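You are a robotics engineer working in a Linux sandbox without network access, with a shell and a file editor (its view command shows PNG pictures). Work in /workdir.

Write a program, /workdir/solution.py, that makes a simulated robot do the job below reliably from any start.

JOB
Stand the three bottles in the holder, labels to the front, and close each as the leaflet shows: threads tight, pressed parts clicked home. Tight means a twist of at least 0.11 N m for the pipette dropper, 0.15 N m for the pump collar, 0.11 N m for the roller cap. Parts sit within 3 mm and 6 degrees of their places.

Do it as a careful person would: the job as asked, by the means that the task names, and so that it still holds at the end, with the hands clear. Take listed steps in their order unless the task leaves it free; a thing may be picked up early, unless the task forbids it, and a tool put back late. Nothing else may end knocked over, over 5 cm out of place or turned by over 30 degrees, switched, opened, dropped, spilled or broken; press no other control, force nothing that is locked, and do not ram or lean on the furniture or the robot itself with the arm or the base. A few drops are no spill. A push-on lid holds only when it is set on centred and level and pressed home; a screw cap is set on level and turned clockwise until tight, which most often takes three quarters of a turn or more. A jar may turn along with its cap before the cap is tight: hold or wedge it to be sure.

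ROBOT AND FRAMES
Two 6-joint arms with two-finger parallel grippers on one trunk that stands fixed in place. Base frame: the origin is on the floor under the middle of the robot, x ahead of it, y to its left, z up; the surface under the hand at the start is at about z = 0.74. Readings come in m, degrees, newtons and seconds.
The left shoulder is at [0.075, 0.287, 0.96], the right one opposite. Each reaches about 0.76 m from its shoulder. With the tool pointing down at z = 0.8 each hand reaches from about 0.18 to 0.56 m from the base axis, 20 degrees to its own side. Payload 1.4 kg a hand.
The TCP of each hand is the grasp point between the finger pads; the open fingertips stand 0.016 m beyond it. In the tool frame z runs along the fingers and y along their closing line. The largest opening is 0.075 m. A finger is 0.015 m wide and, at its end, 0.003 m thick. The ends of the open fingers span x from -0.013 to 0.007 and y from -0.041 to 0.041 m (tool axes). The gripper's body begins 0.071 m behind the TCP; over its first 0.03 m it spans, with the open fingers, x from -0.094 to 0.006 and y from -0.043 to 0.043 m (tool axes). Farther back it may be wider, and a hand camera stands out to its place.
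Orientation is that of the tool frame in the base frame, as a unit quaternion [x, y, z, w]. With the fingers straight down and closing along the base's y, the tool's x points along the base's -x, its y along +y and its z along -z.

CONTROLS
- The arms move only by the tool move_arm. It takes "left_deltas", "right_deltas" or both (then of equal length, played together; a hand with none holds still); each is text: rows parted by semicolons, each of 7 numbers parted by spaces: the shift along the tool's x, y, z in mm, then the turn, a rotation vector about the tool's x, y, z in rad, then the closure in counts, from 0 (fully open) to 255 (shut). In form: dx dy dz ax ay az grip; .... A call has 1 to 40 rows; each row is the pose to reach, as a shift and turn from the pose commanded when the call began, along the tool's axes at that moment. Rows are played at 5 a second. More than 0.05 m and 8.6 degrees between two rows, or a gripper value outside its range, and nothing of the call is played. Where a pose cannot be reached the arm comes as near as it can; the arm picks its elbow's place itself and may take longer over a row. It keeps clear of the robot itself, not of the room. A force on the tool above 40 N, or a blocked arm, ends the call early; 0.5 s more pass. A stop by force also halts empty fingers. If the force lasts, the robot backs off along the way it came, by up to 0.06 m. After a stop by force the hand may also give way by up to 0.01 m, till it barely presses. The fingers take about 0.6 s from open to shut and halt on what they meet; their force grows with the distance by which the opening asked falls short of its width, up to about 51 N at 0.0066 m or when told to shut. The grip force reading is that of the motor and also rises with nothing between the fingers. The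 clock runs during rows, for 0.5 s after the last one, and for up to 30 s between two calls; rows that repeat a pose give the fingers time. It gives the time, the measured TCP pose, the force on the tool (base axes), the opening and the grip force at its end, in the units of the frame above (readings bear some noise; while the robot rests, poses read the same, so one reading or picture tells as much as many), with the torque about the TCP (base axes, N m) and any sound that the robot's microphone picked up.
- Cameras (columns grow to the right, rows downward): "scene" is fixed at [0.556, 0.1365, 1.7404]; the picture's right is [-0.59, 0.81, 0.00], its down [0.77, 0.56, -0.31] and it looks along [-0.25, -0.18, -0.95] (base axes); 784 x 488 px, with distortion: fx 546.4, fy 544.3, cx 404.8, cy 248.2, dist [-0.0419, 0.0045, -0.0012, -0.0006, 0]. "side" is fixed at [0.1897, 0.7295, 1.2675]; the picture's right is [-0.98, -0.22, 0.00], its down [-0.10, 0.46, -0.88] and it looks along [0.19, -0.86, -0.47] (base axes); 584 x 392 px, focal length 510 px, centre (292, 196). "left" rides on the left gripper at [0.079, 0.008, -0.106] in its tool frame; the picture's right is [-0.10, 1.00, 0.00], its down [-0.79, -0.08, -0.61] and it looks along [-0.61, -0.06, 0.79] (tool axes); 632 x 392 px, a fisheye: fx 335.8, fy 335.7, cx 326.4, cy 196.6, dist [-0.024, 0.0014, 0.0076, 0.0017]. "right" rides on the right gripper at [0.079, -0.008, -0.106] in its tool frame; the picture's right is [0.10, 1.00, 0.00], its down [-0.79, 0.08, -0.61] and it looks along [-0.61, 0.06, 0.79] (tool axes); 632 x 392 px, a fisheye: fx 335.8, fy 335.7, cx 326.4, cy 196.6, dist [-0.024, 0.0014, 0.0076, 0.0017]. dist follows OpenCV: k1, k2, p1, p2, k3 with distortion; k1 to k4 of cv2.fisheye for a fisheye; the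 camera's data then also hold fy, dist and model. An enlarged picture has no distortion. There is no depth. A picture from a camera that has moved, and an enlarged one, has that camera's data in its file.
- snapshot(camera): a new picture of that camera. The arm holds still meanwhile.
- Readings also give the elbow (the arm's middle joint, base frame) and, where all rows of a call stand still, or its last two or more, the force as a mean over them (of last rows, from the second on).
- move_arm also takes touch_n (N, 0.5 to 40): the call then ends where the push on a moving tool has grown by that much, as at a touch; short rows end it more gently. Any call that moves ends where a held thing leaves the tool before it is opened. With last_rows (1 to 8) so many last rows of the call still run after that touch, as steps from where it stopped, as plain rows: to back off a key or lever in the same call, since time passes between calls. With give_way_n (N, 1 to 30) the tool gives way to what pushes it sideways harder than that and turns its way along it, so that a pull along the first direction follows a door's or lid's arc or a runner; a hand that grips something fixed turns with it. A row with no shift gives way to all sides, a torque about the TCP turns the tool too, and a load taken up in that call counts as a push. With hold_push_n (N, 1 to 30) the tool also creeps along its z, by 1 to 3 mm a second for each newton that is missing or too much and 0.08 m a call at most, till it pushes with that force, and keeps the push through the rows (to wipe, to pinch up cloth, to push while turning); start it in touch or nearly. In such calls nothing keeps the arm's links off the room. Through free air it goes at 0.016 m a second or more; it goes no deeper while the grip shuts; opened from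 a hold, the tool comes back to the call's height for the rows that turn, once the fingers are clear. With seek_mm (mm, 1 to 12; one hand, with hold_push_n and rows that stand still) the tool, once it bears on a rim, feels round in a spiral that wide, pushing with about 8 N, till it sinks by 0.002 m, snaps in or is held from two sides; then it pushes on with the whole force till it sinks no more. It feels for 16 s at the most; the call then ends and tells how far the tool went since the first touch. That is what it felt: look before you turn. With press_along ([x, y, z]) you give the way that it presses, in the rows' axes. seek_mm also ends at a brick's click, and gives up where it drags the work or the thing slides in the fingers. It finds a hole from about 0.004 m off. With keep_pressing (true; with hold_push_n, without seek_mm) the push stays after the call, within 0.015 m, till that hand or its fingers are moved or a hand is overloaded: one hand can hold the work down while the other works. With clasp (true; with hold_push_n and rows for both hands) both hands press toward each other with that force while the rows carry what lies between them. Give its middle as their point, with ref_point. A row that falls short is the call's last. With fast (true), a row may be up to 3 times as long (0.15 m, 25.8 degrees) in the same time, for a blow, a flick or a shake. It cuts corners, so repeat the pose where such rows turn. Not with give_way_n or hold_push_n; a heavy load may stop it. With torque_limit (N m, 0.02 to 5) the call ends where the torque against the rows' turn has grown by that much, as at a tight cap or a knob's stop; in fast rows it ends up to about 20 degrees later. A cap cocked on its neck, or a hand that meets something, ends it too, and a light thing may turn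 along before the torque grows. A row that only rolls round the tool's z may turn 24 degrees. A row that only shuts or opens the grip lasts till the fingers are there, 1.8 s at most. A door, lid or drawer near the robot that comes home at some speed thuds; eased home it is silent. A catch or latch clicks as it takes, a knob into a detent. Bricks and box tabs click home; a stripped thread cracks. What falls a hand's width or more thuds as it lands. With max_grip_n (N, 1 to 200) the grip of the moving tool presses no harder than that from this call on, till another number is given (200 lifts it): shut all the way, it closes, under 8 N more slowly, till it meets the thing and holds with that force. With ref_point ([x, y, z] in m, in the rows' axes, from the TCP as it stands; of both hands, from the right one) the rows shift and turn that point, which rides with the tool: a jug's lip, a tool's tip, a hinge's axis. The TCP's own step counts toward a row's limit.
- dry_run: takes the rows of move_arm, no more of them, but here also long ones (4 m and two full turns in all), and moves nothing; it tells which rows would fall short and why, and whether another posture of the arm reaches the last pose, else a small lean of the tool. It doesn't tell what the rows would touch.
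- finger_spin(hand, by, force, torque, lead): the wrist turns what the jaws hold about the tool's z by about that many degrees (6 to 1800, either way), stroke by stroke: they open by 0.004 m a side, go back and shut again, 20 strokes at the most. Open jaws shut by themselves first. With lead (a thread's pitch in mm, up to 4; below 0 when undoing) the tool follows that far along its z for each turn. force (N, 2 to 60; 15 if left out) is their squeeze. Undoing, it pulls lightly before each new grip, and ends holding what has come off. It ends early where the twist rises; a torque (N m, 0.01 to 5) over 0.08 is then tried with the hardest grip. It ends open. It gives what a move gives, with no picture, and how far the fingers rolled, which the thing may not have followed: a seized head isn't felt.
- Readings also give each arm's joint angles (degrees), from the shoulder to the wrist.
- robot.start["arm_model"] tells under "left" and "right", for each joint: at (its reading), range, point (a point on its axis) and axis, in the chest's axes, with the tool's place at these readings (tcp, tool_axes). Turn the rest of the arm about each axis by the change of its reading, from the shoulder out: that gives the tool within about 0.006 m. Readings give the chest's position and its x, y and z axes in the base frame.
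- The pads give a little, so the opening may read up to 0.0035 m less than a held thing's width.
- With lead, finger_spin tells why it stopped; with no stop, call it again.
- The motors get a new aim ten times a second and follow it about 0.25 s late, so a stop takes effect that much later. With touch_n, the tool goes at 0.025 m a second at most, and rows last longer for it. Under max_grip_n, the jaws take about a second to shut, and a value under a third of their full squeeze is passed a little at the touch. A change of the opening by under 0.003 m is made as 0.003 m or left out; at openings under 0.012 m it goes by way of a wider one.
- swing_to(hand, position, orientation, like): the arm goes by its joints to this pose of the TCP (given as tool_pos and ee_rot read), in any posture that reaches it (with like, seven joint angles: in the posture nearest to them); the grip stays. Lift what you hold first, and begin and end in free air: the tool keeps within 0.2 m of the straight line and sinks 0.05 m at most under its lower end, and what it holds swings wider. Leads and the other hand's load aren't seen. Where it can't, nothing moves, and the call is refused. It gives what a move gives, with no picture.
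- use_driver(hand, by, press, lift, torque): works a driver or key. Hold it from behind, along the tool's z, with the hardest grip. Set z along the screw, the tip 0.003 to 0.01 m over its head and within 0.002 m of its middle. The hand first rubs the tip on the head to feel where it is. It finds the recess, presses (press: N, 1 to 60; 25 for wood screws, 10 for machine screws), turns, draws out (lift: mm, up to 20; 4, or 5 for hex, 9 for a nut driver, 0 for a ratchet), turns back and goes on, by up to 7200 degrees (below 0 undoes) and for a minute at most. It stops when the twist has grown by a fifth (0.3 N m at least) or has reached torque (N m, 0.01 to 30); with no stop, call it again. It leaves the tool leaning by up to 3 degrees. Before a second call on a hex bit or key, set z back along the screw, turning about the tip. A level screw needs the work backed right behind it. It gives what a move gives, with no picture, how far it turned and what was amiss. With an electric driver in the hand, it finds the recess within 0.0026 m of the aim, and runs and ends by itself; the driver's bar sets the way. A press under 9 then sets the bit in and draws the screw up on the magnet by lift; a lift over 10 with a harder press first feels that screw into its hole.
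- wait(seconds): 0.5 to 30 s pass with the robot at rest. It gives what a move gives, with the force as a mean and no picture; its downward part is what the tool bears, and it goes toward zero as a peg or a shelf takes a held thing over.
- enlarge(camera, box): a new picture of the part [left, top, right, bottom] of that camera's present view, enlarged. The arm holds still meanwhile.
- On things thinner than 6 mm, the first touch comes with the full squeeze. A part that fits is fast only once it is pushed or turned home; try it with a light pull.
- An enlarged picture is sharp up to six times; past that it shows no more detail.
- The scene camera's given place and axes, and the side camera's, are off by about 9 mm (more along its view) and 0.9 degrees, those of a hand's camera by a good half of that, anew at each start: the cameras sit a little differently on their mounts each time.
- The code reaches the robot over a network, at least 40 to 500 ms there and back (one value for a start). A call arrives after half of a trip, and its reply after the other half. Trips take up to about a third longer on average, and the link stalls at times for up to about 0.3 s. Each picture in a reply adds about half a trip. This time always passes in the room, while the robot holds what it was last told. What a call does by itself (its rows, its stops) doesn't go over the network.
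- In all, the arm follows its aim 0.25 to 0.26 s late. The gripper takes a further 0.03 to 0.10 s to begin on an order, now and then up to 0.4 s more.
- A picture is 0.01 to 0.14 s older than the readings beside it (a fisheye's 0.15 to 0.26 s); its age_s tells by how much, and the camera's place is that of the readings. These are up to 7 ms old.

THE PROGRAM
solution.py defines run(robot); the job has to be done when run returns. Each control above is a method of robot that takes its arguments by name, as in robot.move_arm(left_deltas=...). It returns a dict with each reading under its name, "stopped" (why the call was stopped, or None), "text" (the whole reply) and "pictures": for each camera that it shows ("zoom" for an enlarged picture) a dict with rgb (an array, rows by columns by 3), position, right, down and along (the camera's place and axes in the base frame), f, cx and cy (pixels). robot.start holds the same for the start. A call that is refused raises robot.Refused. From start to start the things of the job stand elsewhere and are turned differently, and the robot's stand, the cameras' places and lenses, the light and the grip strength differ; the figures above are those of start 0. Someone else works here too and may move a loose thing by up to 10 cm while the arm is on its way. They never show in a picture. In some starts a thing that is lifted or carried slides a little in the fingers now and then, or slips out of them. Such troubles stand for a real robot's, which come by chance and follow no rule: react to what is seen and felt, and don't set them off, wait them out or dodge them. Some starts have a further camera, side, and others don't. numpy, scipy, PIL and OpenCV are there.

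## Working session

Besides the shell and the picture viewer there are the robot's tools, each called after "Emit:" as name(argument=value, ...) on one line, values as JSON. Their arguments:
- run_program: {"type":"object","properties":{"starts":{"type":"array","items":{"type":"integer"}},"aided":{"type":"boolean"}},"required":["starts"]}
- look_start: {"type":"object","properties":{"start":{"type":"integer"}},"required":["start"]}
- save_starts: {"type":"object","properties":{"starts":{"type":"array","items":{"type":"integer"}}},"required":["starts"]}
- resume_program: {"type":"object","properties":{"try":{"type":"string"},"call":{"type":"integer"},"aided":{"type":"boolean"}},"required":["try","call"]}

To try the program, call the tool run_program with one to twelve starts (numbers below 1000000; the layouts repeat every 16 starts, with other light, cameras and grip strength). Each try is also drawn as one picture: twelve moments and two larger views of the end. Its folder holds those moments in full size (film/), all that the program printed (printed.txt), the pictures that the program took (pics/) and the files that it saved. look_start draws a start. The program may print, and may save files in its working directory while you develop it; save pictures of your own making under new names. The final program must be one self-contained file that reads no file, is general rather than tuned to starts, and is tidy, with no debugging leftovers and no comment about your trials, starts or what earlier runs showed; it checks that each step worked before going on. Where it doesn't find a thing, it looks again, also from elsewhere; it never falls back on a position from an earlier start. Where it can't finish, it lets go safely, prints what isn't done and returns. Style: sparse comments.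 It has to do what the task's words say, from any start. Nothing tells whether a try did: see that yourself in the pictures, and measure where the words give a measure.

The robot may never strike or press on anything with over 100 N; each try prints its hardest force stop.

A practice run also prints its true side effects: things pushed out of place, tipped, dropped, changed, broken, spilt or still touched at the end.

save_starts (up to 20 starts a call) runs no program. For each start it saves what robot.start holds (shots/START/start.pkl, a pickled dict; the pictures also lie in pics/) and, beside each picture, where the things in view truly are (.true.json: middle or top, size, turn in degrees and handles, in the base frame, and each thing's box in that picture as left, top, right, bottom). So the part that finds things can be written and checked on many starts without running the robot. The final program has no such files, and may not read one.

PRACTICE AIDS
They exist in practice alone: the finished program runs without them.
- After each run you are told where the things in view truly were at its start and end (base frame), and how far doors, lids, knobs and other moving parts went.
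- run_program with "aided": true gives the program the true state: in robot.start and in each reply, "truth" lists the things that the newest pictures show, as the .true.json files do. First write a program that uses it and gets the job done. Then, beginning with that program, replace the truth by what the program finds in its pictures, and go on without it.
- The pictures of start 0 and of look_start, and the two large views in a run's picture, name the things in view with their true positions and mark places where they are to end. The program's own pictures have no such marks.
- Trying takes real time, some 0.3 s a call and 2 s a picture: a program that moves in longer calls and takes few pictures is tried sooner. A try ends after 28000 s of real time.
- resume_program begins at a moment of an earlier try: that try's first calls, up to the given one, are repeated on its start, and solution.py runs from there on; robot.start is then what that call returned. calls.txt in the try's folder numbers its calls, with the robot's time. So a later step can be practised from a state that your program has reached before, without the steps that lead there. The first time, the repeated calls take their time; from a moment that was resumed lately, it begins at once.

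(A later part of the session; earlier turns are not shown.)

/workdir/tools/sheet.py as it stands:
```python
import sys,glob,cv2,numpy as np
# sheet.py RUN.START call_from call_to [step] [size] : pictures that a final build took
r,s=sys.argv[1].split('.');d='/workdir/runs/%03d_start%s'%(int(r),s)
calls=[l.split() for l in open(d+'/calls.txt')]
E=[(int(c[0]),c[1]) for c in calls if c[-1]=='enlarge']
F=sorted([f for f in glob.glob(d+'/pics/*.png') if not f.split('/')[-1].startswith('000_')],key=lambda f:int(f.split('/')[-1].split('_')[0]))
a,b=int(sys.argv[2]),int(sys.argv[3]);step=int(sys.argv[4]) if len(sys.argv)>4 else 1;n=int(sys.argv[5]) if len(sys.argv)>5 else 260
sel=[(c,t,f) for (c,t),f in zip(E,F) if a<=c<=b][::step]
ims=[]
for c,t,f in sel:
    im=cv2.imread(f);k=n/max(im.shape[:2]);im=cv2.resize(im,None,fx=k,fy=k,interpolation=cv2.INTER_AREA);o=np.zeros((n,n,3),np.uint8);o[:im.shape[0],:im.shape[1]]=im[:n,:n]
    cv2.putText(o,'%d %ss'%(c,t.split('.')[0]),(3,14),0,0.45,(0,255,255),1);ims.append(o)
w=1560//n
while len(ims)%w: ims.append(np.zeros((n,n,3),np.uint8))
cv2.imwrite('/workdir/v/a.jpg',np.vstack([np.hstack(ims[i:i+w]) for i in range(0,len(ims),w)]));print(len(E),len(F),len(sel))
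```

View /workdir/v/a.jpg

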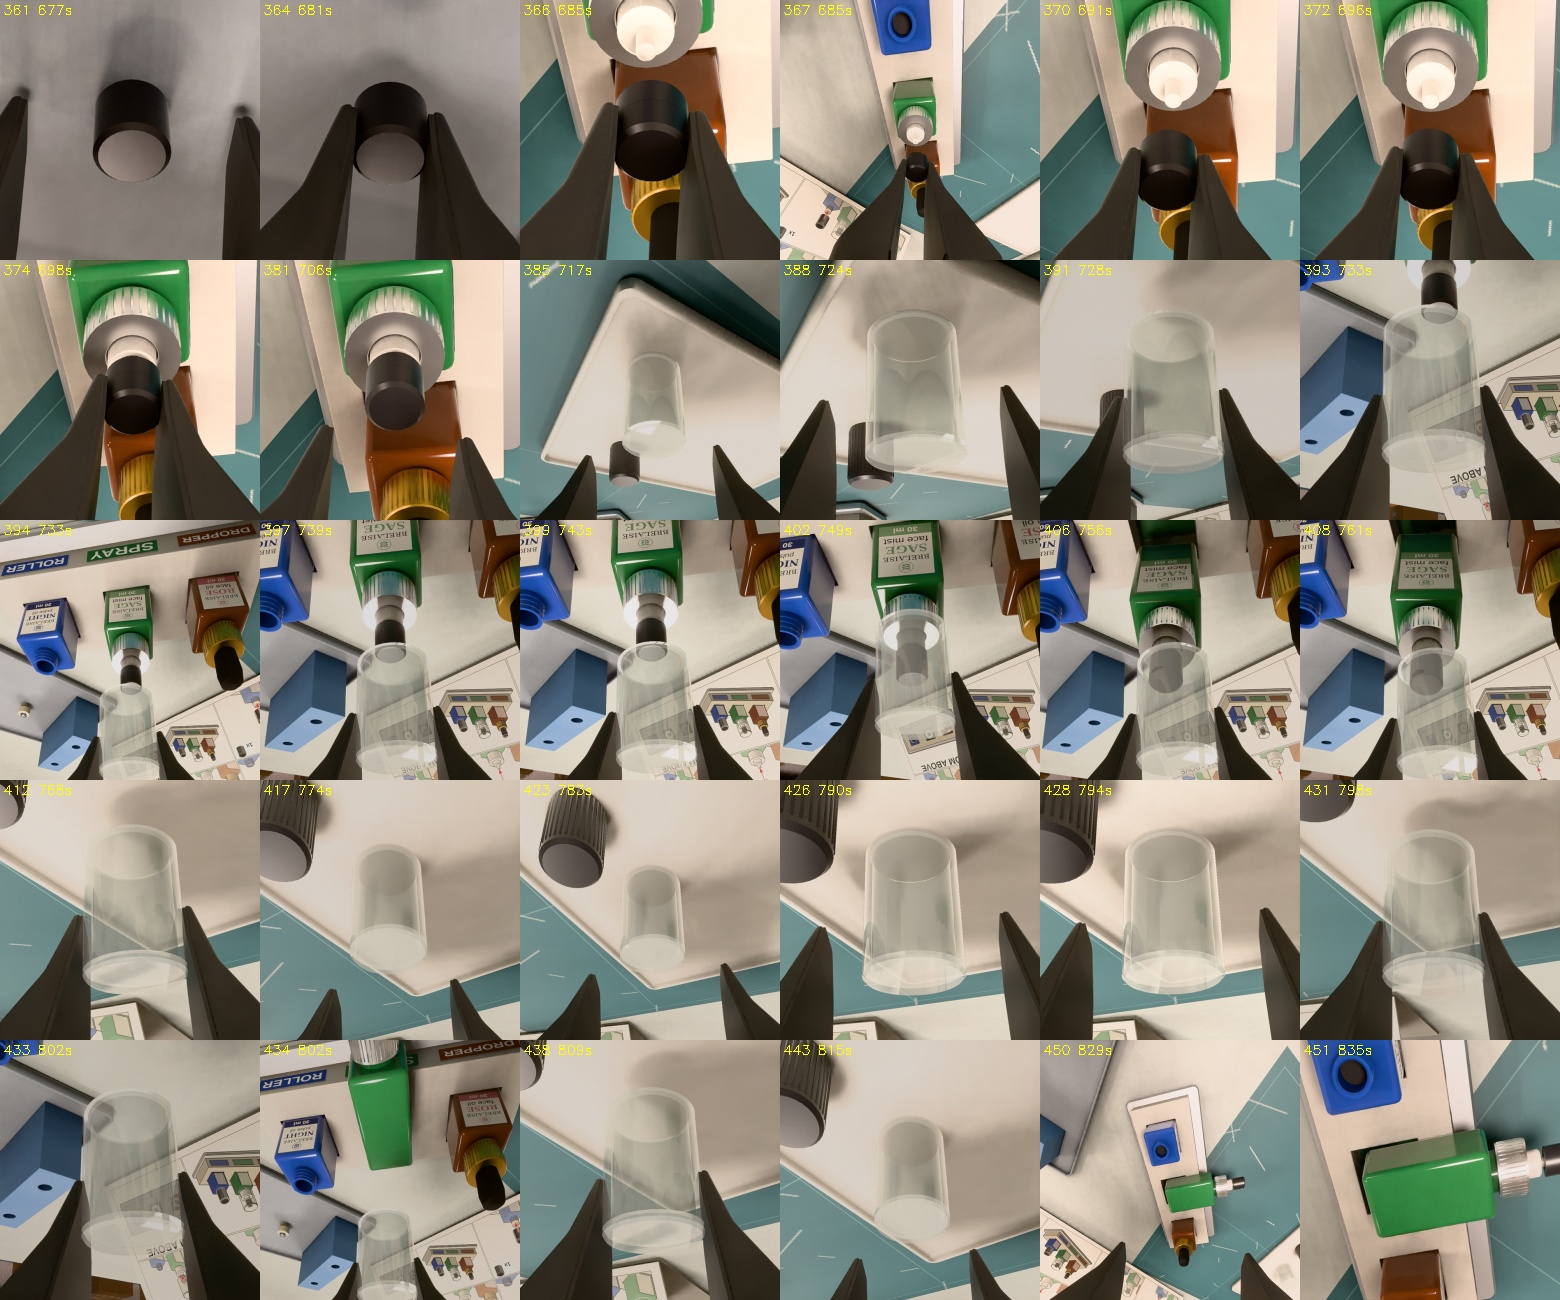

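```bash
cd /workdir && python3 tools/sheet.py 59.1040 399 408 1 760; grep -n "CLOSURES = " -A12 src/e_things.py; grep -n '"cover"\|"collar"\|"button"' src/e_things.py | cut -c1-260; sed -n '/^class Seat/,/^def /p' src/e_things.py | grep -v "#D$"; sed -n 95,131p src/j_hands.py | grep -v "#D$"
```

```text
277 277 4
183:CLOSURES = {
184-    "wiper": ("brown bottle", 66.4, 0.6, 7.8, 5.8, 7.8, 0, 0.55),
185-    "dropper": ("brown bottle", 11.7, 5.2, 67.7, 63.7, 67.7, 0, 1.0),
186-    "pump": ("green bottle", 74.8, 0.0, 58, 54, 58, -58, 1.2),
187-    "collar": ("green bottle", 66.2, 4.8, 10.3, 8.9, 29.3, 6, 0.55),
188-    "button": ("green bottle", 89.6, 0.4, 5.6, 2.3, 5.6, 0, 0.55),
189-    "cover": ("green bottle", 62.9, 0.4, 16.9, 14.1, 40.4, 0, 0.6),
190-    "ball": ("blue bottle", 66.7, 0.3, 7.5, 4.5, 7.5, 0, 0.55),
191-    "cap": ("blue bottle", 63.3, 5.3, 19.4, 14.4, 24.9, 0, 0.6),
192-}
193-# Lying on their sides, these look alike either way round.
194-TWO_WAY = ("collar", "button", "cover", "cap")
195-# Its edges are faint, and those that show through it may be taken for its outline.
44:    "collar": Lathe((11.23, 0), (13.37, 0), (13.37, 14.59), (7.32, 14.59), (7.32, 12.25), (11.23, 12.25)),
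45:    "button": Lathe((0, 0), (7.25, 0), (7.25, 13.27), (6.24, 14.3), (0, 14.3)),
46:    "cover": Lathe((0, 0), (16.66, 0), (16.66, 46.96), (0, 46.96)),
93:    "collar": [Hold(4.5, 26, 26, 1.8), Hold(8, 26, 26, 2.0, True)],
94:    "button": [Hold(4, 14, 35), Hold(9, 14, 30, 1.2, True)],
95:    "cover": [Hold(26, 33, 30, 3.0), Hold(35, 33, 25, 2.5, True)],
187:    "collar": ("green bottle", 66.2, 4.8, 10.3, 8.9, 29.3, 6, 0.55),
188:    "button": ("green bottle", 89.6, 0.4, 5.6, 2.3, 5.6, 0, 0.55),
189:    "cover": ("green bottle", 62.9, 0.4, 16.9, 14.1, 40.4, 0, 0.6),
194:TWO_WAY = ("collar", "button", "cover", "cap")
196:CLEAR = "cover"
197:PRESSED = ("wiper", "button", "cover", "ball")
199:SCREWED = {"dropper": 0.11 + 0.07, "collar": 0.15 + 0.07, "cap": 0.11 + 0.07}
class Seat:
    """Where a part goes on its base. The heights count from the seated part: at which it rests unfastened, first
    meets the base, is surely caught by it and is clear of it. Lip is the height on the part of the edge that
    meets, and play is how far off it may come down."""

    def __init__(self, base, place, rest, entry, caught, clear, lip, play, keyed=False):
        self.base, self.local, self.keyed = base, pose(place), keyed
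        self.rest, self.entry, self.caught, self.clear, self.lip, self.play = rest, entry, caught, clear, lip, play

    def pose(self, rise=0.0, turn=0.0):
        return self.base.pose() @ self.local @ pose([0, 0, rise], rot_z(turn))

    def mouth(self):
        return apply(self.pose(self.entry), [0, 0, self.lip])

    def offset(self, part):
        """Where the part's lip is, seen from where it is to be."""
        return apply(inv(self.pose()) @ part.pose(), [0, 0, self.lip]) - [0, 0, self.lip]

    def has(self, part):
        turn, off = rotvec(inv(self.pose()) @ part.pose()), self.offset(part)
        upright = self.pose()[:3, 2] @ part.pose()[:3, 2] > np.cos(15 * DEG)
        return (part.parent is self.base and upright and norm(off[:2]) < 6 and off[2] < self.caught
                and not (self.keyed and abs(turn[2]) > 20 * DEG))

    def assume_height(self, part, height, sigma):
        T, H, _ = part.belief.relative(self.base, part)
        H = T[2:3, :3] @ adjoint(pose([0, 0, -self.lip]))[:3] @ H
        part.belief.assume(H, [height - self.offset(part)[2]], [sigma])


# The closures in the leaflet's order: the bottle, the seated part's height on it, then the seat's other measures.
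CLOSURES = {
    "wiper": ("brown bottle", 66.4, 0.6, 7.8, 5.8, 7.8, 0, 0.55),
    "dropper": ("brown bottle", 11.7, 5.2, 67.7, 63.7, 67.7, 0, 1.0),
    "pump": ("green bottle", 74.8, 0.0, 58, 54, 58, -58, 1.2),
    "collar": ("green bottle", 66.2, 4.8, 10.3, 8.9, 29.3, 6, 0.55),
    "button": ("green bottle", 89.6, 0.4, 5.6, 2.3, 5.6, 0, 0.55),
    "cover": ("green bottle", 62.9, 0.4, 16.9, 14.1, 40.4, 0, 0.6),
    "ball": ("blue bottle", 66.7, 0.3, 7.5, 4.5, 7.5, 0, 0.55),
    "cap": ("blue bottle", 63.3, 5.3, 19.4, 14.4, 24.9, 0, 0.6),
}
# Lying on their sides, these look alike either way round.
TWO_WAY = ("collar", "button", "cover", "cap")
# Its edges are faint, and those that show through it may be taken for its outline.
CLEAR = "cover"
PRESSED = ("wiper", "button", "cover", "ball")
# The twist that the wrist has to read, in N m: what the job asks, and a margin for the joint's friction.
SCREWED = {"dropper": 0.11 + 0.07, "collar": 0.15 + 0.07, "cap": 0.11 + 0.07}
WRIST_FRICTION = 0.12


def seat_of(things, name):
    _, H, _ = cell.belief.relative(arm.tool, part)
    across = (part.local[:3, :3] @ adjoint(pose([0, 0, -height]))[:3] @ H)[1:2]
    cell.belief.assume(across, -apply(part.local, [0, 0, height])[1:2], [0.3])


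def pick(cell, grasp):
    arm, part, lift = grasp.arm, grasp.part, lift_for(grasp.part)
    take_hold(cell, grasp)
    arm.follow(arm.line(raised(arm.tool.pose(), lift), 10))
    check(cell, arm, part)


def carry_to(cell, arm, T):
    """Takes the held part to a pose and tells whether it is seen there; it may slide on the way."""
    part = arm.held
    cell.travel(arm, arm.reach(T @ inv(part.local)))
    part.loosen(cell.slide(arm, 4) / 60)
    return cell.look(arm, part.centre(), part.span, part)[0]


def landing(arm, seat):
    """Where the held part would meet its base if only the shoulder moved, seen from the mouth."""
    lip = apply(arm.held.local, [0, 0, seat.lip])
    way = apply(arm.tool_at(arm.nudged(lip, seat.mouth(), [1])) - arm.tool_at(arm.q), lip)
    return apply(arm.tool.pose(), lip) + way - seat.mouth()


def come_over(cell, arm, seat, turn):
    """Brings the held part squarely over what stands up from its base."""
    part = arm.held
    for _ in range(3):
        T = seat.pose(seat.clear + 10, turn)
        arm.follow(arm.line(T @ inv(part.local), 8))
        arm.settle(arm.nudged(part.local[:3, 3], T[:3, 3], WRIST_AND_SHOULDER), WRIST)
        if look_at_mouth(cell, arm, seat) and norm(seat.offset(part)[:2]) < 2.5:
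            break
```

View /workdir/v/a.jpg

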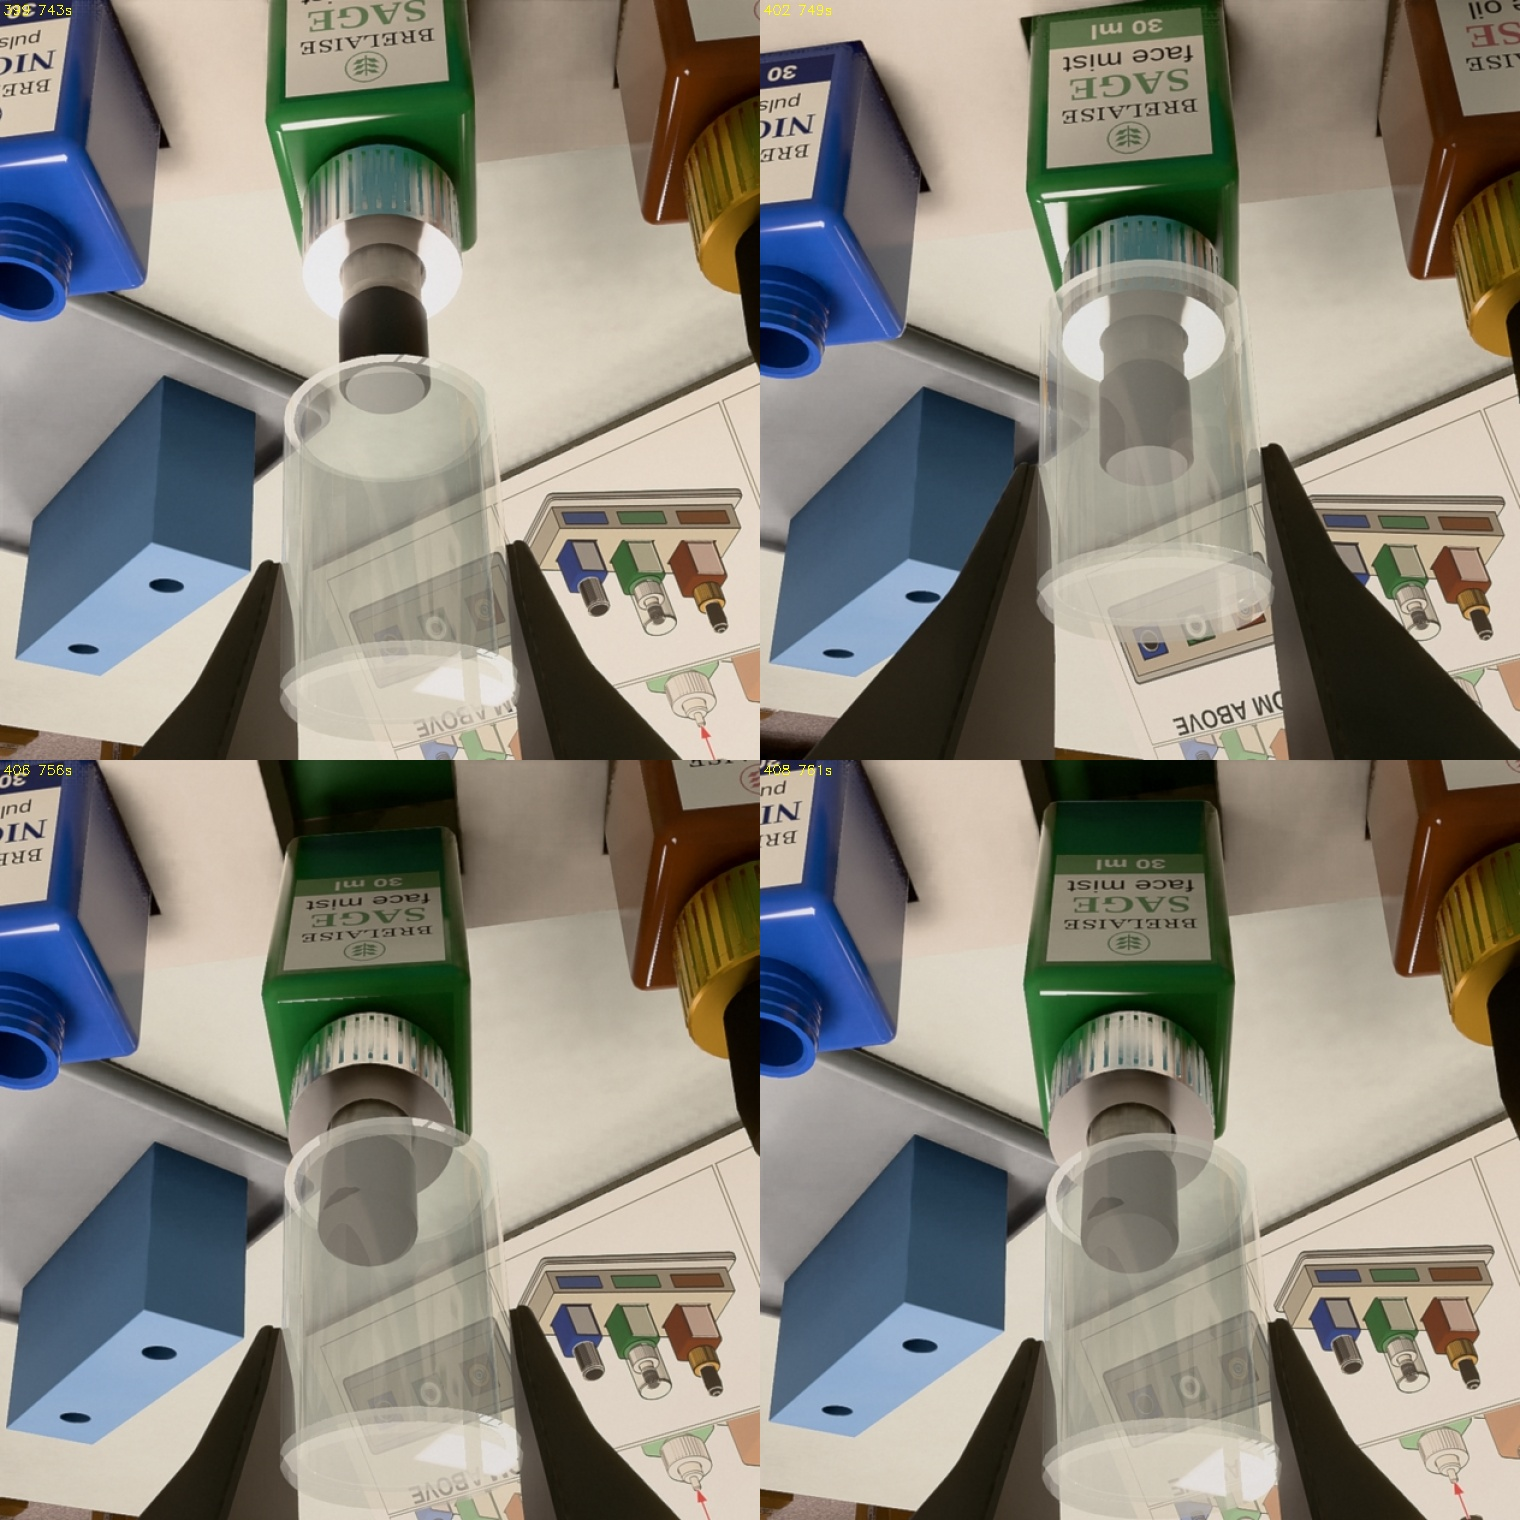

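```bash
cd /workdir && cat > exp/w1.py <<'E'
import numpy as np
from scipy.spatial.transform import Rotation
def show(tag, r):
    t = r.get('truth') or []
    if isinstance(t, dict): t = t.get('things', t)
    s = ''
    for x in t:
        if isinstance(x, dict) and any(k in str(x.get('name')) for k in ('spray show', 'spray cover', 'spray button')):
            s += ' | %s %s' % (x['name'], x.get('middle'))
    print(tag, np.round(np.array(r['left_tool_pos'])*1000,1), r['left_force'], r['stopped'], r.get('sound'), s)
def go(robot, r, v, n=2):
    R = Rotation.from_quat(r['left_ee_rot']).as_matrix()
    d = R.T @ np.array(v, float)
    return robot.move_arm(left_deltas='; '.join(['%.2f %.2f %.2f 0 0 0 255' % tuple(d)] * n))
def run(robot):
    r = robot.start
    print([k for k in r]); print(str(r.get('truth'))[:600])
    show('start', r)
    for i in range(9):
        r = go(robot, r, [0, 0, 4])
        show('up', r)
E
cp exp/w1.py solution.py; grep -n "closure\|def play" -A3 src/f_arm.py | head -60
```

```text
86:    def play(self, aims, openings=None, **options):
87-        """Sends the motors through the aims."""
88-        if self.aim is None:
89-            self.take_aim()
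--
98:                closure = round(255 * (1 - self.opening / WIDEST))
99:                text.append("%.3f %.3f %.3f %.6f %.6f %.6f %d" % (*twist(back @ self.chain.fk(q)), closure))
100-            reply = self.cell.call("move_arm", **{self.side + "_deltas": "; ".join(text)}, **options)
101-            self.aim = q
102-            dump('move', (self.side, np.array([r[0] for r in rows[first:first + 40]]), self.q, self.force, self.torque, self.width, options, reply['stopped']))  #D
```

Emit:
resume_program(try="runs/059_start1040", call=402, aided=true)

```text
start 1040: the program ran to its end; ended at 759 s after 9 calls; force stops 1, the hardest at 44 N; side effects: spray cover is still touched; picture: runs/060_start1040/film.png
truly, at the start (base frame, m): capping holder middle [0.39, -0.1, 0.758], turned -134.0 degrees; dropper show bottle middle [0.471, 0.17, 0.781], turned -86.0 degrees; spray show bottle middle [0.395, 0.249, 0.781], turned -86.0 degrees; roller show bottle middle [0.47, 0.254, 0.781], turned -86.0 degrees; spray pump middle [0.442, -0.356, 0.789], turned -90.0 degrees; neck wiper middle [0.375, -0.271, 0.75], turned -91.0 degrees; pipette dropper middle [0.362, -0.264, 0.756], turned -162.0 degrees; pump collar middle [0.375, -0.37, 0.751], turned -90.0 degrees; spray button middle [0.302, -0.32, 0.751], turned -90.0 degrees; spray cover middle [0.328, 0.244, 0.767], turned -86.0 degrees; roller ball middle [0.375, -0.32, 0.755], turned -90.0 degrees; roller cap middle [0.356, 0.162, 0.759], turned -86.0 degrees; closure tray middle [0.37, -0.32, 0.774], turned -90.0 degrees; face cloth middle [0.546, 0.416, 0.758], its own corners [[0.644, 0.504, 0.756], [0.455, 0.505, 0.747], [0.446, 0.353, 0.747], [0.644, 0.326, 0.751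]], 39% lying open; face cloth tray middle [0.545, 0.415, 0.76], turned -90.0 degrees; show bottle tray middle [0.403, 0.207, 0.745], turned -86.0 degrees
truly, at the end (base frame, m): capping holder middle [0.39, -0.1, 0.758], turned -134.0 degrees; dropper show bottle middle [0.437, -0.056, 0.791], turned -136.0 degrees; spray show bottle middle [0.392, -0.101, 0.792], turned -134.0 degrees; roller show bottle middle [0.348, -0.149, 0.791], turned -134.0 degrees; spray pump middle [0.392, -0.101, 0.81], turned -59.0 degrees; pipette dropper middle [0.437, -0.056, 0.815], turned 123.0 degrees; pump collar middle [0.391, -0.1, 0.827], turned -48.0 degrees; spray button middle [0.39, -0.099, 0.851], turned -13.0 degrees; spray cover middle [0.387, -0.095, 0.872], turned -81.0 degrees; roller ball middle [0.375, -0.32, 0.755], turned -90.0 degrees; roller cap middle [0.356, 0.162, 0.759], turned -86.0 degrees; closure tray middle [0.37, -0.32, 0.774], turned -90.0 degrees; show bottle leaflet middle [0.673, -0.16, 0.873], turned -98.0 degrees; show bottle tray middle [0.403, 0.207, 0.745], turned -86.0 degrees; night cream pot middle [0.44, -0.095, 0.551], turned -90.0 degrees; type holder middle [0.489, 0.085, 0.557], turned -90.0 degrees
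['stopped', 'text', 'clock', 'left_tool_pos', 'left_ee_rot', 'left_force', 'left_wrist_torque', 'left_width', 'left_finger_force', 'left_joint angles', 'left_elbow', 'right_tool_pos', 'right_ee_rot', 'right_force', 'right_wrist_torque', 'right_width', 'right_finger_force', 'right_joint angles', 'right_elbow', 'chest position', 'chest axes', 'stops so far', '2.33 times; it has an f, cx and cy of its own', 'truth', 'pictures', 'arm_model']
[{'name': 'capping holder', 'centre': [0.39, -0.1, 0.758], 'size': [0.21, 0.09, 0.036], 'yaw': -134.0, 'tilt': 0, 'foot_top_z': [0.74, 0.776]}, {'name': 'dropper show bottle', 'centre': [0.437, -0.056, 0.791], 'size': [0.034, 0.034, 0.074], 'yaw': -136.0, 'tilt': 0, 'foot_top_z': [0.754, 0.828]}, {'name': 'spray show bottle', 'centre': [0.393, -0.103, 0.791], 'size': [0.034, 0.034, 0.074], 'yaw': -136.0, 'tilt': 0, 'foot_top_z': [0.754, 0.828]}, {'name': 'roller show bottle', 'centre': [0.348, -0.149, 0.791], 'size': [0.034, 0.034, 0.074], 'yaw': -134.0, 'tilt': 0, 'foot_top_z': [0.754, 0.828]
start [390.4 -88.9 873.5] [-3.1, 3.9, 3.4] None None  | spray show bottle None | spray button None | spray cover None
up [390.3 -89.1 873.6] [-3.7, 5.2, 2.7] None None  | spray show bottle None | spray button None | spray cover None
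up [390.1 -89.  873.8] [-7.4, 7.6, 0.3] None None  | spray show bottle None | spray button None | spray cover None
up [389.9 -88.6 874.6] [-6.4, 7.4, -2.3] None None  | spray show bottle None | spray button None | spray cover None
up [389.5 -87.1 875.6] [-6.5, 8.2, -2.2] None None  | spray show bottle None | spray button None | spray cover None
up [388.5 -85.6 876.9] [-6.4, 8.4, -3.1] None None  | spray show bottle None | spray button None | spray cover None
up [388.6 -85.6 877.3] [-7.0, 9.2, -5.2] None None  | spray show bottle None | spray button None | spray cover None
up [387.4 -84.2 881.2] [-5.5, 7.2, -2.5] None None  | spray show bottle None | spray button None | spray cover None
up [387.  -83.9 884.2] [-4.7, 5.9, -2.9] None None  | spray show bottle None | spray button None | spray cover None
up [387.8 -84.2 889.3] [-5.5, 6.6, -3.0] None None  | spray show bottle None | spray button None | spray cover None
```

```bash
cd /workdir && cat > exp/w2.py <<'E'
import numpy as np
def run(robot):
    r = robot.start
    print(np.round(np.array(r['left_tool_pos'])*1000,1), r['left_force'], r['left_joint angles'], r['stopped'], r['stops so far'] if 'stops so far' in r else '')
    for x in r.get('truth') or []:
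        if any(k in x['name'] for k in ('spray show', 'spray cover', 'spray button')): print(x['name'], x['centre'], x['tilt'])
E
cp exp/w2.py solution.py; sed -n 1,180p src/f_arm.py | grep -v "#D$"
```

```text
# ---------------------------------------------------------------- the arms

# Half the width of each joint's dead band, and each joint's stiffness in N mm per radian.
FRICTION = np.array([0.35, 1.2, 1.0, 0.8, 0.6, 0.65]) * DEG
STIFFNESS = np.array([80.0, 80.0, 80.0, 10.0, 10.0, 10.0]) * 1000
LEAD = np.array([0.35, 1.45, 0.95, 1.0, 0.7, 0.65]) * DEG
SAG = np.array([0, 0.2, 0.2, 0, 0, 0]) * DEG
BOTTLE_WEIGHT = 0.9
SHOULDER_ONLY = np.eye(6)[1]
WRIST, WRIST_AND_SHOULDER, ALL_BUT_ENDS = [3, 4], [1, 3, 4], [1, 2, 3, 4]
WIDEST = 75.0


class Arm:
    """One arm. Its moves are lists of joint angles, as read; the belief says where those truly put the hand."""

    def __init__(self, cell, side, start):
        self.cell, self.side = cell, side
        self.chain = Chain(start["arm_model"][side], np.array(start["chest position"]))
        self.lens = start["pictures"][side]
        self.joints = Joints(cell.belief, self.chain, self.angles(start))
        self.mount = inv(self.chain.fk(self.q)) @ camera_pose(self.lens)
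        self.tool = Frame(cell.belief, self.joints, np.eye(4), doubt(0.5, 0.7, 0.3, 0.3))
        self.tool.size = Size(cell.belief, 0.004)
        self.camera = Frame(cell.belief, self.tool, self.mount, doubt(4.5, 6.5, 0.7, 0.7))
        self.width = start[side + "_width"] * 1000
        self.opening = WIDEST
        self.aim = None
        self.drift = np.zeros(6)
        self.grasp = None
        self.knows_fingers = False

    @property
    def q(self):
        return self.joints.q

    @property
    def held(self):
        return self.grasp and self.grasp.part

    def angles(self, reply):
        """The joint readings, sharpened by the tool's reading."""
        q = self.chain.joints(reply[self.side + "_joint angles"])
        T, J = self.chain.fk(q), self.chain.jacobian(q)
        R = Rotation.from_quat(reply[self.side + "_ee_rot"]).as_matrix()
        off = np.r_[np.array(reply[self.side + "_tool_pos"]) * 1000 - T[:3, 3], rotvec(R @ T[:3, :3].T)]
        JW = J.T / np.repeat([0.07, 0.0008], 3) ** 2
        return q + np.linalg.solve(JW @ J + np.eye(6) / (0.035 * DEG) ** 2, JW @ off)

    def note(self, reply):
        self.joints.moved_to(self.angles(reply))
        self.width = reply[self.side + "_width"] * 1000
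        self.torque = np.array(reply[self.side + "_wrist_torque"], float)

    def solve(self, T):
        """The joint readings at which the tool is truly at T."""
        q = self.chain.ik(inv(self.joints.origin()) @ T @ inv(self.tool.local))
        return None if q is None else q - self.joints.offsets()

    def reach(self, T):
        q = self.solve(T)
        if q is None or self.chain.room(q) < -6 * DEG:
            raise Failed("the %s arm can't reach" % self.side)
        return q

    def tool_at(self, q):
        return self.joints.origin() @ self.chain.fk(q + self.joints.offsets()) @ self.tool.local

    def take_aim(self):
        """Rows count from the pose last commanded, which is unknown at the start and after a stop or a drop."""
        T = self.chain.fk(self.q)
        self.aim = self.q
        with suppress(Failed):
            self.cell.call("swing_to", hand=self.side, position=list(T[:3, 3] / 1000),
                           orientation=list(Rotation.from_matrix(T[:3, :3]).as_quat()))

    def split(self, a, b, scale):
        """The way from one aim to the next, in steps that are short enough for a row each."""
        step = twist(inv(self.chain.fk(a)) @ self.chain.fk(b))
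        n = int(max(norm(step[:3]) / 47, norm(step[3:]) / (8.2 * DEG)) / scale) + 1
        stops = np.linspace(a, b, n + 1)
        return [b] if n == 1 else [q for ends in zip(stops, stops[1:]) for q in self.split(*ends, scale)]

    def play(self, aims, openings=None, **options):
        """Sends the motors through the aims."""
        if self.aim is None:
            self.take_aim()
        rows, last = [], self.aim
        for q, opening in zip(aims, openings or [self.opening] * len(aims)):
            q = np.clip(q, self.chain.low + 0.2 * DEG, self.chain.high - 0.2 * DEG)
            rows += [(stop, opening) for stop in self.split(last, q, 3 if options.get("fast") else 1)]
            last = q
        for first in range(0, len(rows), 40):
            back, text = inv(self.chain.fk(self.aim)), []
            for q, self.opening in rows[first:first + 40]:
                closure = round(255 * (1 - self.opening / WIDEST))
                text.append("%.3f %.3f %.3f %.6f %.6f %.6f %d" % (*twist(back @ self.chain.fk(q)), closure))
            reply = self.cell.call("move_arm", **{self.side + "_deltas": "; ".join(text)}, **options)
            self.aim = q
            signs = [sign for sign in ("out of reach", "commanded pose") if sign in reply["text"]]
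            signs += ["the fingers are empty"] * bool(self.held and self.width < self.grasp.hold.width - 6)
            if reply["stopped"] or signs:
                self.cell.forget_aims()
                raise Failed("the %s arm was stopped: %s" % (self.side, reply["stopped"] or signs[0]))

    def aim_for(self, q, push=0.0):
        """The aim that holds the joints at q, with what the hand carries, and makes the tool push down so."""
        weight = BOTTLE_WEIGHT if self.held and self.held.name in BOTTLES else 0.0
        return q - SAG + self.chain.jacobian(q)[2] * (weight - push) / STIFFNESS

    def led(self, path, push=0.0):
        """Aims that run ahead of each moving joint by its friction."""
        at, aim, aims = self.q, self.q, []
        for q in path:
            moves = np.abs(q - at) > 0.15 * DEG
            aim = np.where(moves, q + LEAD * np.sign(q - at), aim)
            at = np.where(moves, q, at)
            aims.append(self.aim_for(aim, push))
        return aims

    def follow(self, path):
        aims, self.drift = self.led(path), np.zeros(6)
        if aims:
            self.play(aims + aims[-1:])

    def settle(self, q, joints):
        """Rocks some joints about q less and less, so that they stop amid their dead bands; the others stay."""
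        rocked = np.isin(np.arange(6), joints)
        rocking = rocked * FRICTION * [0, 1, -1, -1, 1, 0]
        sizes = np.linspace(3.2, 1.05, 14) if joints == WRIST else np.linspace(3.8, 1.3, 20)
        middle = self.aim_for(np.where(rocked, q, self.q)) - self.drift
        self.play([middle + size * (-1) ** i * rocking for i, size in enumerate([*sizes, 0, 0])], fast=True)
        self.joints.forget(1.0, np.array([0, 1, 1, 0, 0, 1]), 0.4)
        shaken = rocked if joints == WRIST else np.isin(np.arange(6), ALL_BUT_ENDS)
        self.drift += 0.5 * np.clip(self.q - q, -0.7 * DEG, 0.7 * DEG) * shaken

    def nudged(self, point, target, free):
        """Joint angles that bring a point of the tool to the target, or to its height, by some joints only."""
        q = self.q.copy()
        for _ in range(4):
            at = apply(self.tool_at(q), point)
            J = np.array([apply(self.tool_at(q + 1e-4 * np.eye(6)[j]), point) - at for j in free]).T / 1e-4
            q[free] += np.linalg.lstsq(J[-len(free):], (target - at)[-len(free):], rcond=0.02)[0]
        return q

    def steps(self, a, b, step):
        """Joint angles evenly between two postures."""
        x = twist(inv(self.chain.fk(a)) @ self.chain.fk(b))
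        n = int(max(norm(x[:3]) / step, norm(x[3:]) / (7.5 * DEG)) + 0.9)
        return [a + (b - a) * (i + 1) / n for i in range(n)]

    def line(self, T, step=12.0):
        """Joint angles along the straight way to T."""
        A = self.tool.pose()
        x = twist(inv(A) @ T)
        n = int(max(norm(x[:3]) / step, norm(x[3:]) / (6 * DEG))) + 1
        return [self.reach(between(A, T, (i + 1) / n)) for i in range(n)]

    def picture(self, point, span):
        """An enlarged picture that is about span wide at the point."""
        x, y, z = apply(inv(self.camera.pose()), point)
        size = np.array(self.lens["rgb"].shape[1::-1])
        angle = np.arctan2(np.hypot(x, y), z)
        bent = angle * (1 + np.polyval([*self.lens["dist"][::-1], 0], angle ** 2))
        middle = self.lens["f"] * bent * unit([x, y]) + [self.lens["cx"], self.lens["cy"]]
        share = np.clip(2 * self.lens["f"] * np.arctan(span / 2 / norm([x, y, z])) / size[0], 1 / 6, 0.75)
        half = size * share / 2
        middle = np.clip(middle, [half[0], 8], size - [half[0], 8])
        half[1] = min(half[1], middle[1], size[1] - middle[1])
        box = [int(v) for v in (*(middle - half), *(middle + half))]
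        for _ in range(2):
            picture = self.cell.call("enlarge", camera=self.side, box=box)["pictures"]["zoom"]
            if norm((camera_pose(picture) - self.chain.fk(self.q) @ self.mount)[:3, 3]) < 2.2:
                break
            self.cell.call("wait", seconds=0.5)
```

Emit:
resume_program(try="runs/059_start1040", call=403, aided=true)

```text
start 1040: the program ran to its end; ended at 751 s after 0 calls; force stops 0; side effects: spray cover is still touched; picture: runs/061_start1040/film.png
truly, at the start (base frame, m): capping holder middle [0.39, -0.1, 0.758], turned -134.0 degrees; dropper show bottle middle [0.471, 0.17, 0.781], turned -86.0 degrees; spray show bottle middle [0.395, 0.249, 0.781], turned -86.0 degrees; roller show bottle middle [0.47, 0.254, 0.781], turned -86.0 degrees; spray pump middle [0.442, -0.356, 0.789], turned -90.0 degrees; neck wiper middle [0.375, -0.271, 0.75], turned -91.0 degrees; pipette dropper middle [0.362, -0.264, 0.756], turned -162.0 degrees; pump collar middle [0.375, -0.37, 0.751], turned -90.0 degrees; spray button middle [0.302, -0.32, 0.751], turned -90.0 degrees; spray cover middle [0.328, 0.244, 0.767], turned -86.0 degrees; roller ball middle [0.375, -0.32, 0.755], turned -90.0 degrees; roller cap middle [0.356, 0.162, 0.759], turned -86.0 degrees; closure tray middle [0.37, -0.32, 0.774], turned -90.0 degrees; face cloth middle [0.546, 0.416, 0.758], its own corners [[0.644, 0.504, 0.756], [0.455, 0.505, 0.747], [0.446, 0.353, 0.747], [0.644, 0.326, 0.751]], 39% lying open; face cloth tray middle [0.545, 0.415, 0.76], turned -90.0 degrees; show bottle tray middle [0.403, 0.207, 0.745], turned -86.0 degrees
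truly, at the end (base frame, m): capping holder middle [0.39, -0.1, 0.758], turned -134.0 degrees; dropper show bottle middle [0.437, -0.056, 0.791], turned -136.0 degrees; spray show bottle middle [0.393, -0.102, 0.811], turned -136.0 degrees; roller show bottle middle [0.348, -0.149, 0.791], turned -134.0 degrees; spray pump middle [0.393, -0.102, 0.83], turned -61.0 degrees; pipette dropper middle [0.437, -0.056, 0.815], turned 123.0 degrees; pump collar middle [0.393, -0.101, 0.847], turned -51.0 degrees; spray button middle [0.392, -0.101, 0.87], turned -15.0 degrees; spray cover middle [0.39, -0.098, 0.878], turned -81.0 degrees; roller ball middle [0.375, -0.32, 0.755], turned -90.0 degrees; roller cap middle [0.356, 0.162, 0.759], turned -86.0 degrees; closure tray middle [0.37, -0.32, 0.774], turned -90.0 degrees; show bottle leaflet middle [0.673, -0.16, 0.873], turned -98.0 degrees; show bottle tray middle [0.403, 0.207, 0.745], turned -86.0 degrees; night cream pot middle [0.44, -0.095, 0.551], turned -90.0 degrees; type holder middle [0.489, 0.085, 0.557], turned -90.0 degrees
[389.1 -87.2 894.9] [7.4, -7.6, -1.2] [50.0, 39.8, 0.0, 71.5, 41.9, 92.2, 4.2] None 1, the hardest at 44 N
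spray show bottle [0.393, -0.102, 0.811] 1
spray button [0.393, -0.101, 0.87] 1
spray cover [0.39, -0.098, 0.878] 0
```

Emit:
resume_program(try="runs/059_start1040", call=404, aided=true)

```text
start 1040: the program ran to its end; ended at 753 s after 0 calls; force stops 0; side effects: spray cover is still touched; picture: runs/062_start1040/film.png
truly, at the start (base frame, m): capping holder middle [0.39, -0.1, 0.758], turned -134.0 degrees; dropper show bottle middle [0.471, 0.17, 0.781], turned -86.0 degrees; spray show bottle middle [0.395, 0.249, 0.781], turned -86.0 degrees; roller show bottle middle [0.47, 0.254, 0.781], turned -86.0 degrees; spray pump middle [0.442, -0.356, 0.789], turned -90.0 degrees; neck wiper middle [0.375, -0.271, 0.75], turned -91.0 degrees; pipette dropper middle [0.362, -0.264, 0.756], turned -162.0 degrees; pump collar middle [0.375, -0.37, 0.751], turned -90.0 degrees; spray button middle [0.302, -0.32, 0.751], turned -90.0 degrees; spray cover middle [0.328, 0.244, 0.767], turned -86.0 degrees; roller ball middle [0.375, -0.32, 0.755], turned -90.0 degrees; roller cap middle [0.356, 0.162, 0.759], turned -86.0 degrees; closure tray middle [0.37, -0.32, 0.774], turned -90.0 degrees; face cloth middle [0.546, 0.416, 0.758], its own corners [[0.644, 0.504, 0.756], [0.455, 0.505, 0.747], [0.446, 0.353, 0.747], [0.644, 0.326, 0.751]], 39% lying open; face cloth tray middle [0.545, 0.415, 0.76], turned -90.0 degrees; show bottle tray middle [0.403, 0.207, 0.745], turned -86.0 degrees
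truly, at the end (base frame, m): capping holder middle [0.39, -0.1, 0.758], turned -134.0 degrees; dropper show bottle middle [0.437, -0.056, 0.791], turned -136.0 degrees; spray show bottle middle [0.4, -0.109, 0.818], turned -136.0 degrees; roller show bottle middle [0.348, -0.149, 0.791], turned -134.0 degrees; spray pump middle [0.397, -0.106, 0.836], turned -62.0 degrees; pipette dropper middle [0.437, -0.056, 0.815], turned 123.0 degrees; pump collar middle [0.395, -0.103, 0.852], turned -51.0 degrees; spray button middle [0.391, -0.099, 0.875], turned -15.0 degrees; spray cover middle [0.391, -0.098, 0.885], turned -81.0 degrees; roller ball middle [0.375, -0.32, 0.755], turned -90.0 degrees; roller cap middle [0.356, 0.162, 0.759], turned -86.0 degrees; closure tray middle [0.37, -0.32, 0.774], turned -90.0 degrees; show bottle leaflet middle [0.673, -0.16, 0.873], turned -98.0 degrees; show bottle tray middle [0.403, 0.207, 0.745], turned -86.0 degrees; night cream pot middle [0.44, -0.095, 0.551], turned -90.0 degrees; type holder middle [0.489, 0.085, 0.557], turned -90.0 degrees
[389.4 -87.2 902. ] [2.9, -3.0, -3.3] [50.0, 39.0, 0.0, 71.5, 42.1, 92.2, 4.2] None 1, the hardest at 44 N
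spray show bottle [0.399, -0.108, 0.817] 12
spray button [0.391, -0.099, 0.875] 12
spray cover [0.391, -0.098, 0.885] 1
```

```bash
cd /workdir && cp exp/final_058.py solution.py && python3 tools/sheet.py 59.1040 470 700 2 220
```

```text
277 277 34
```

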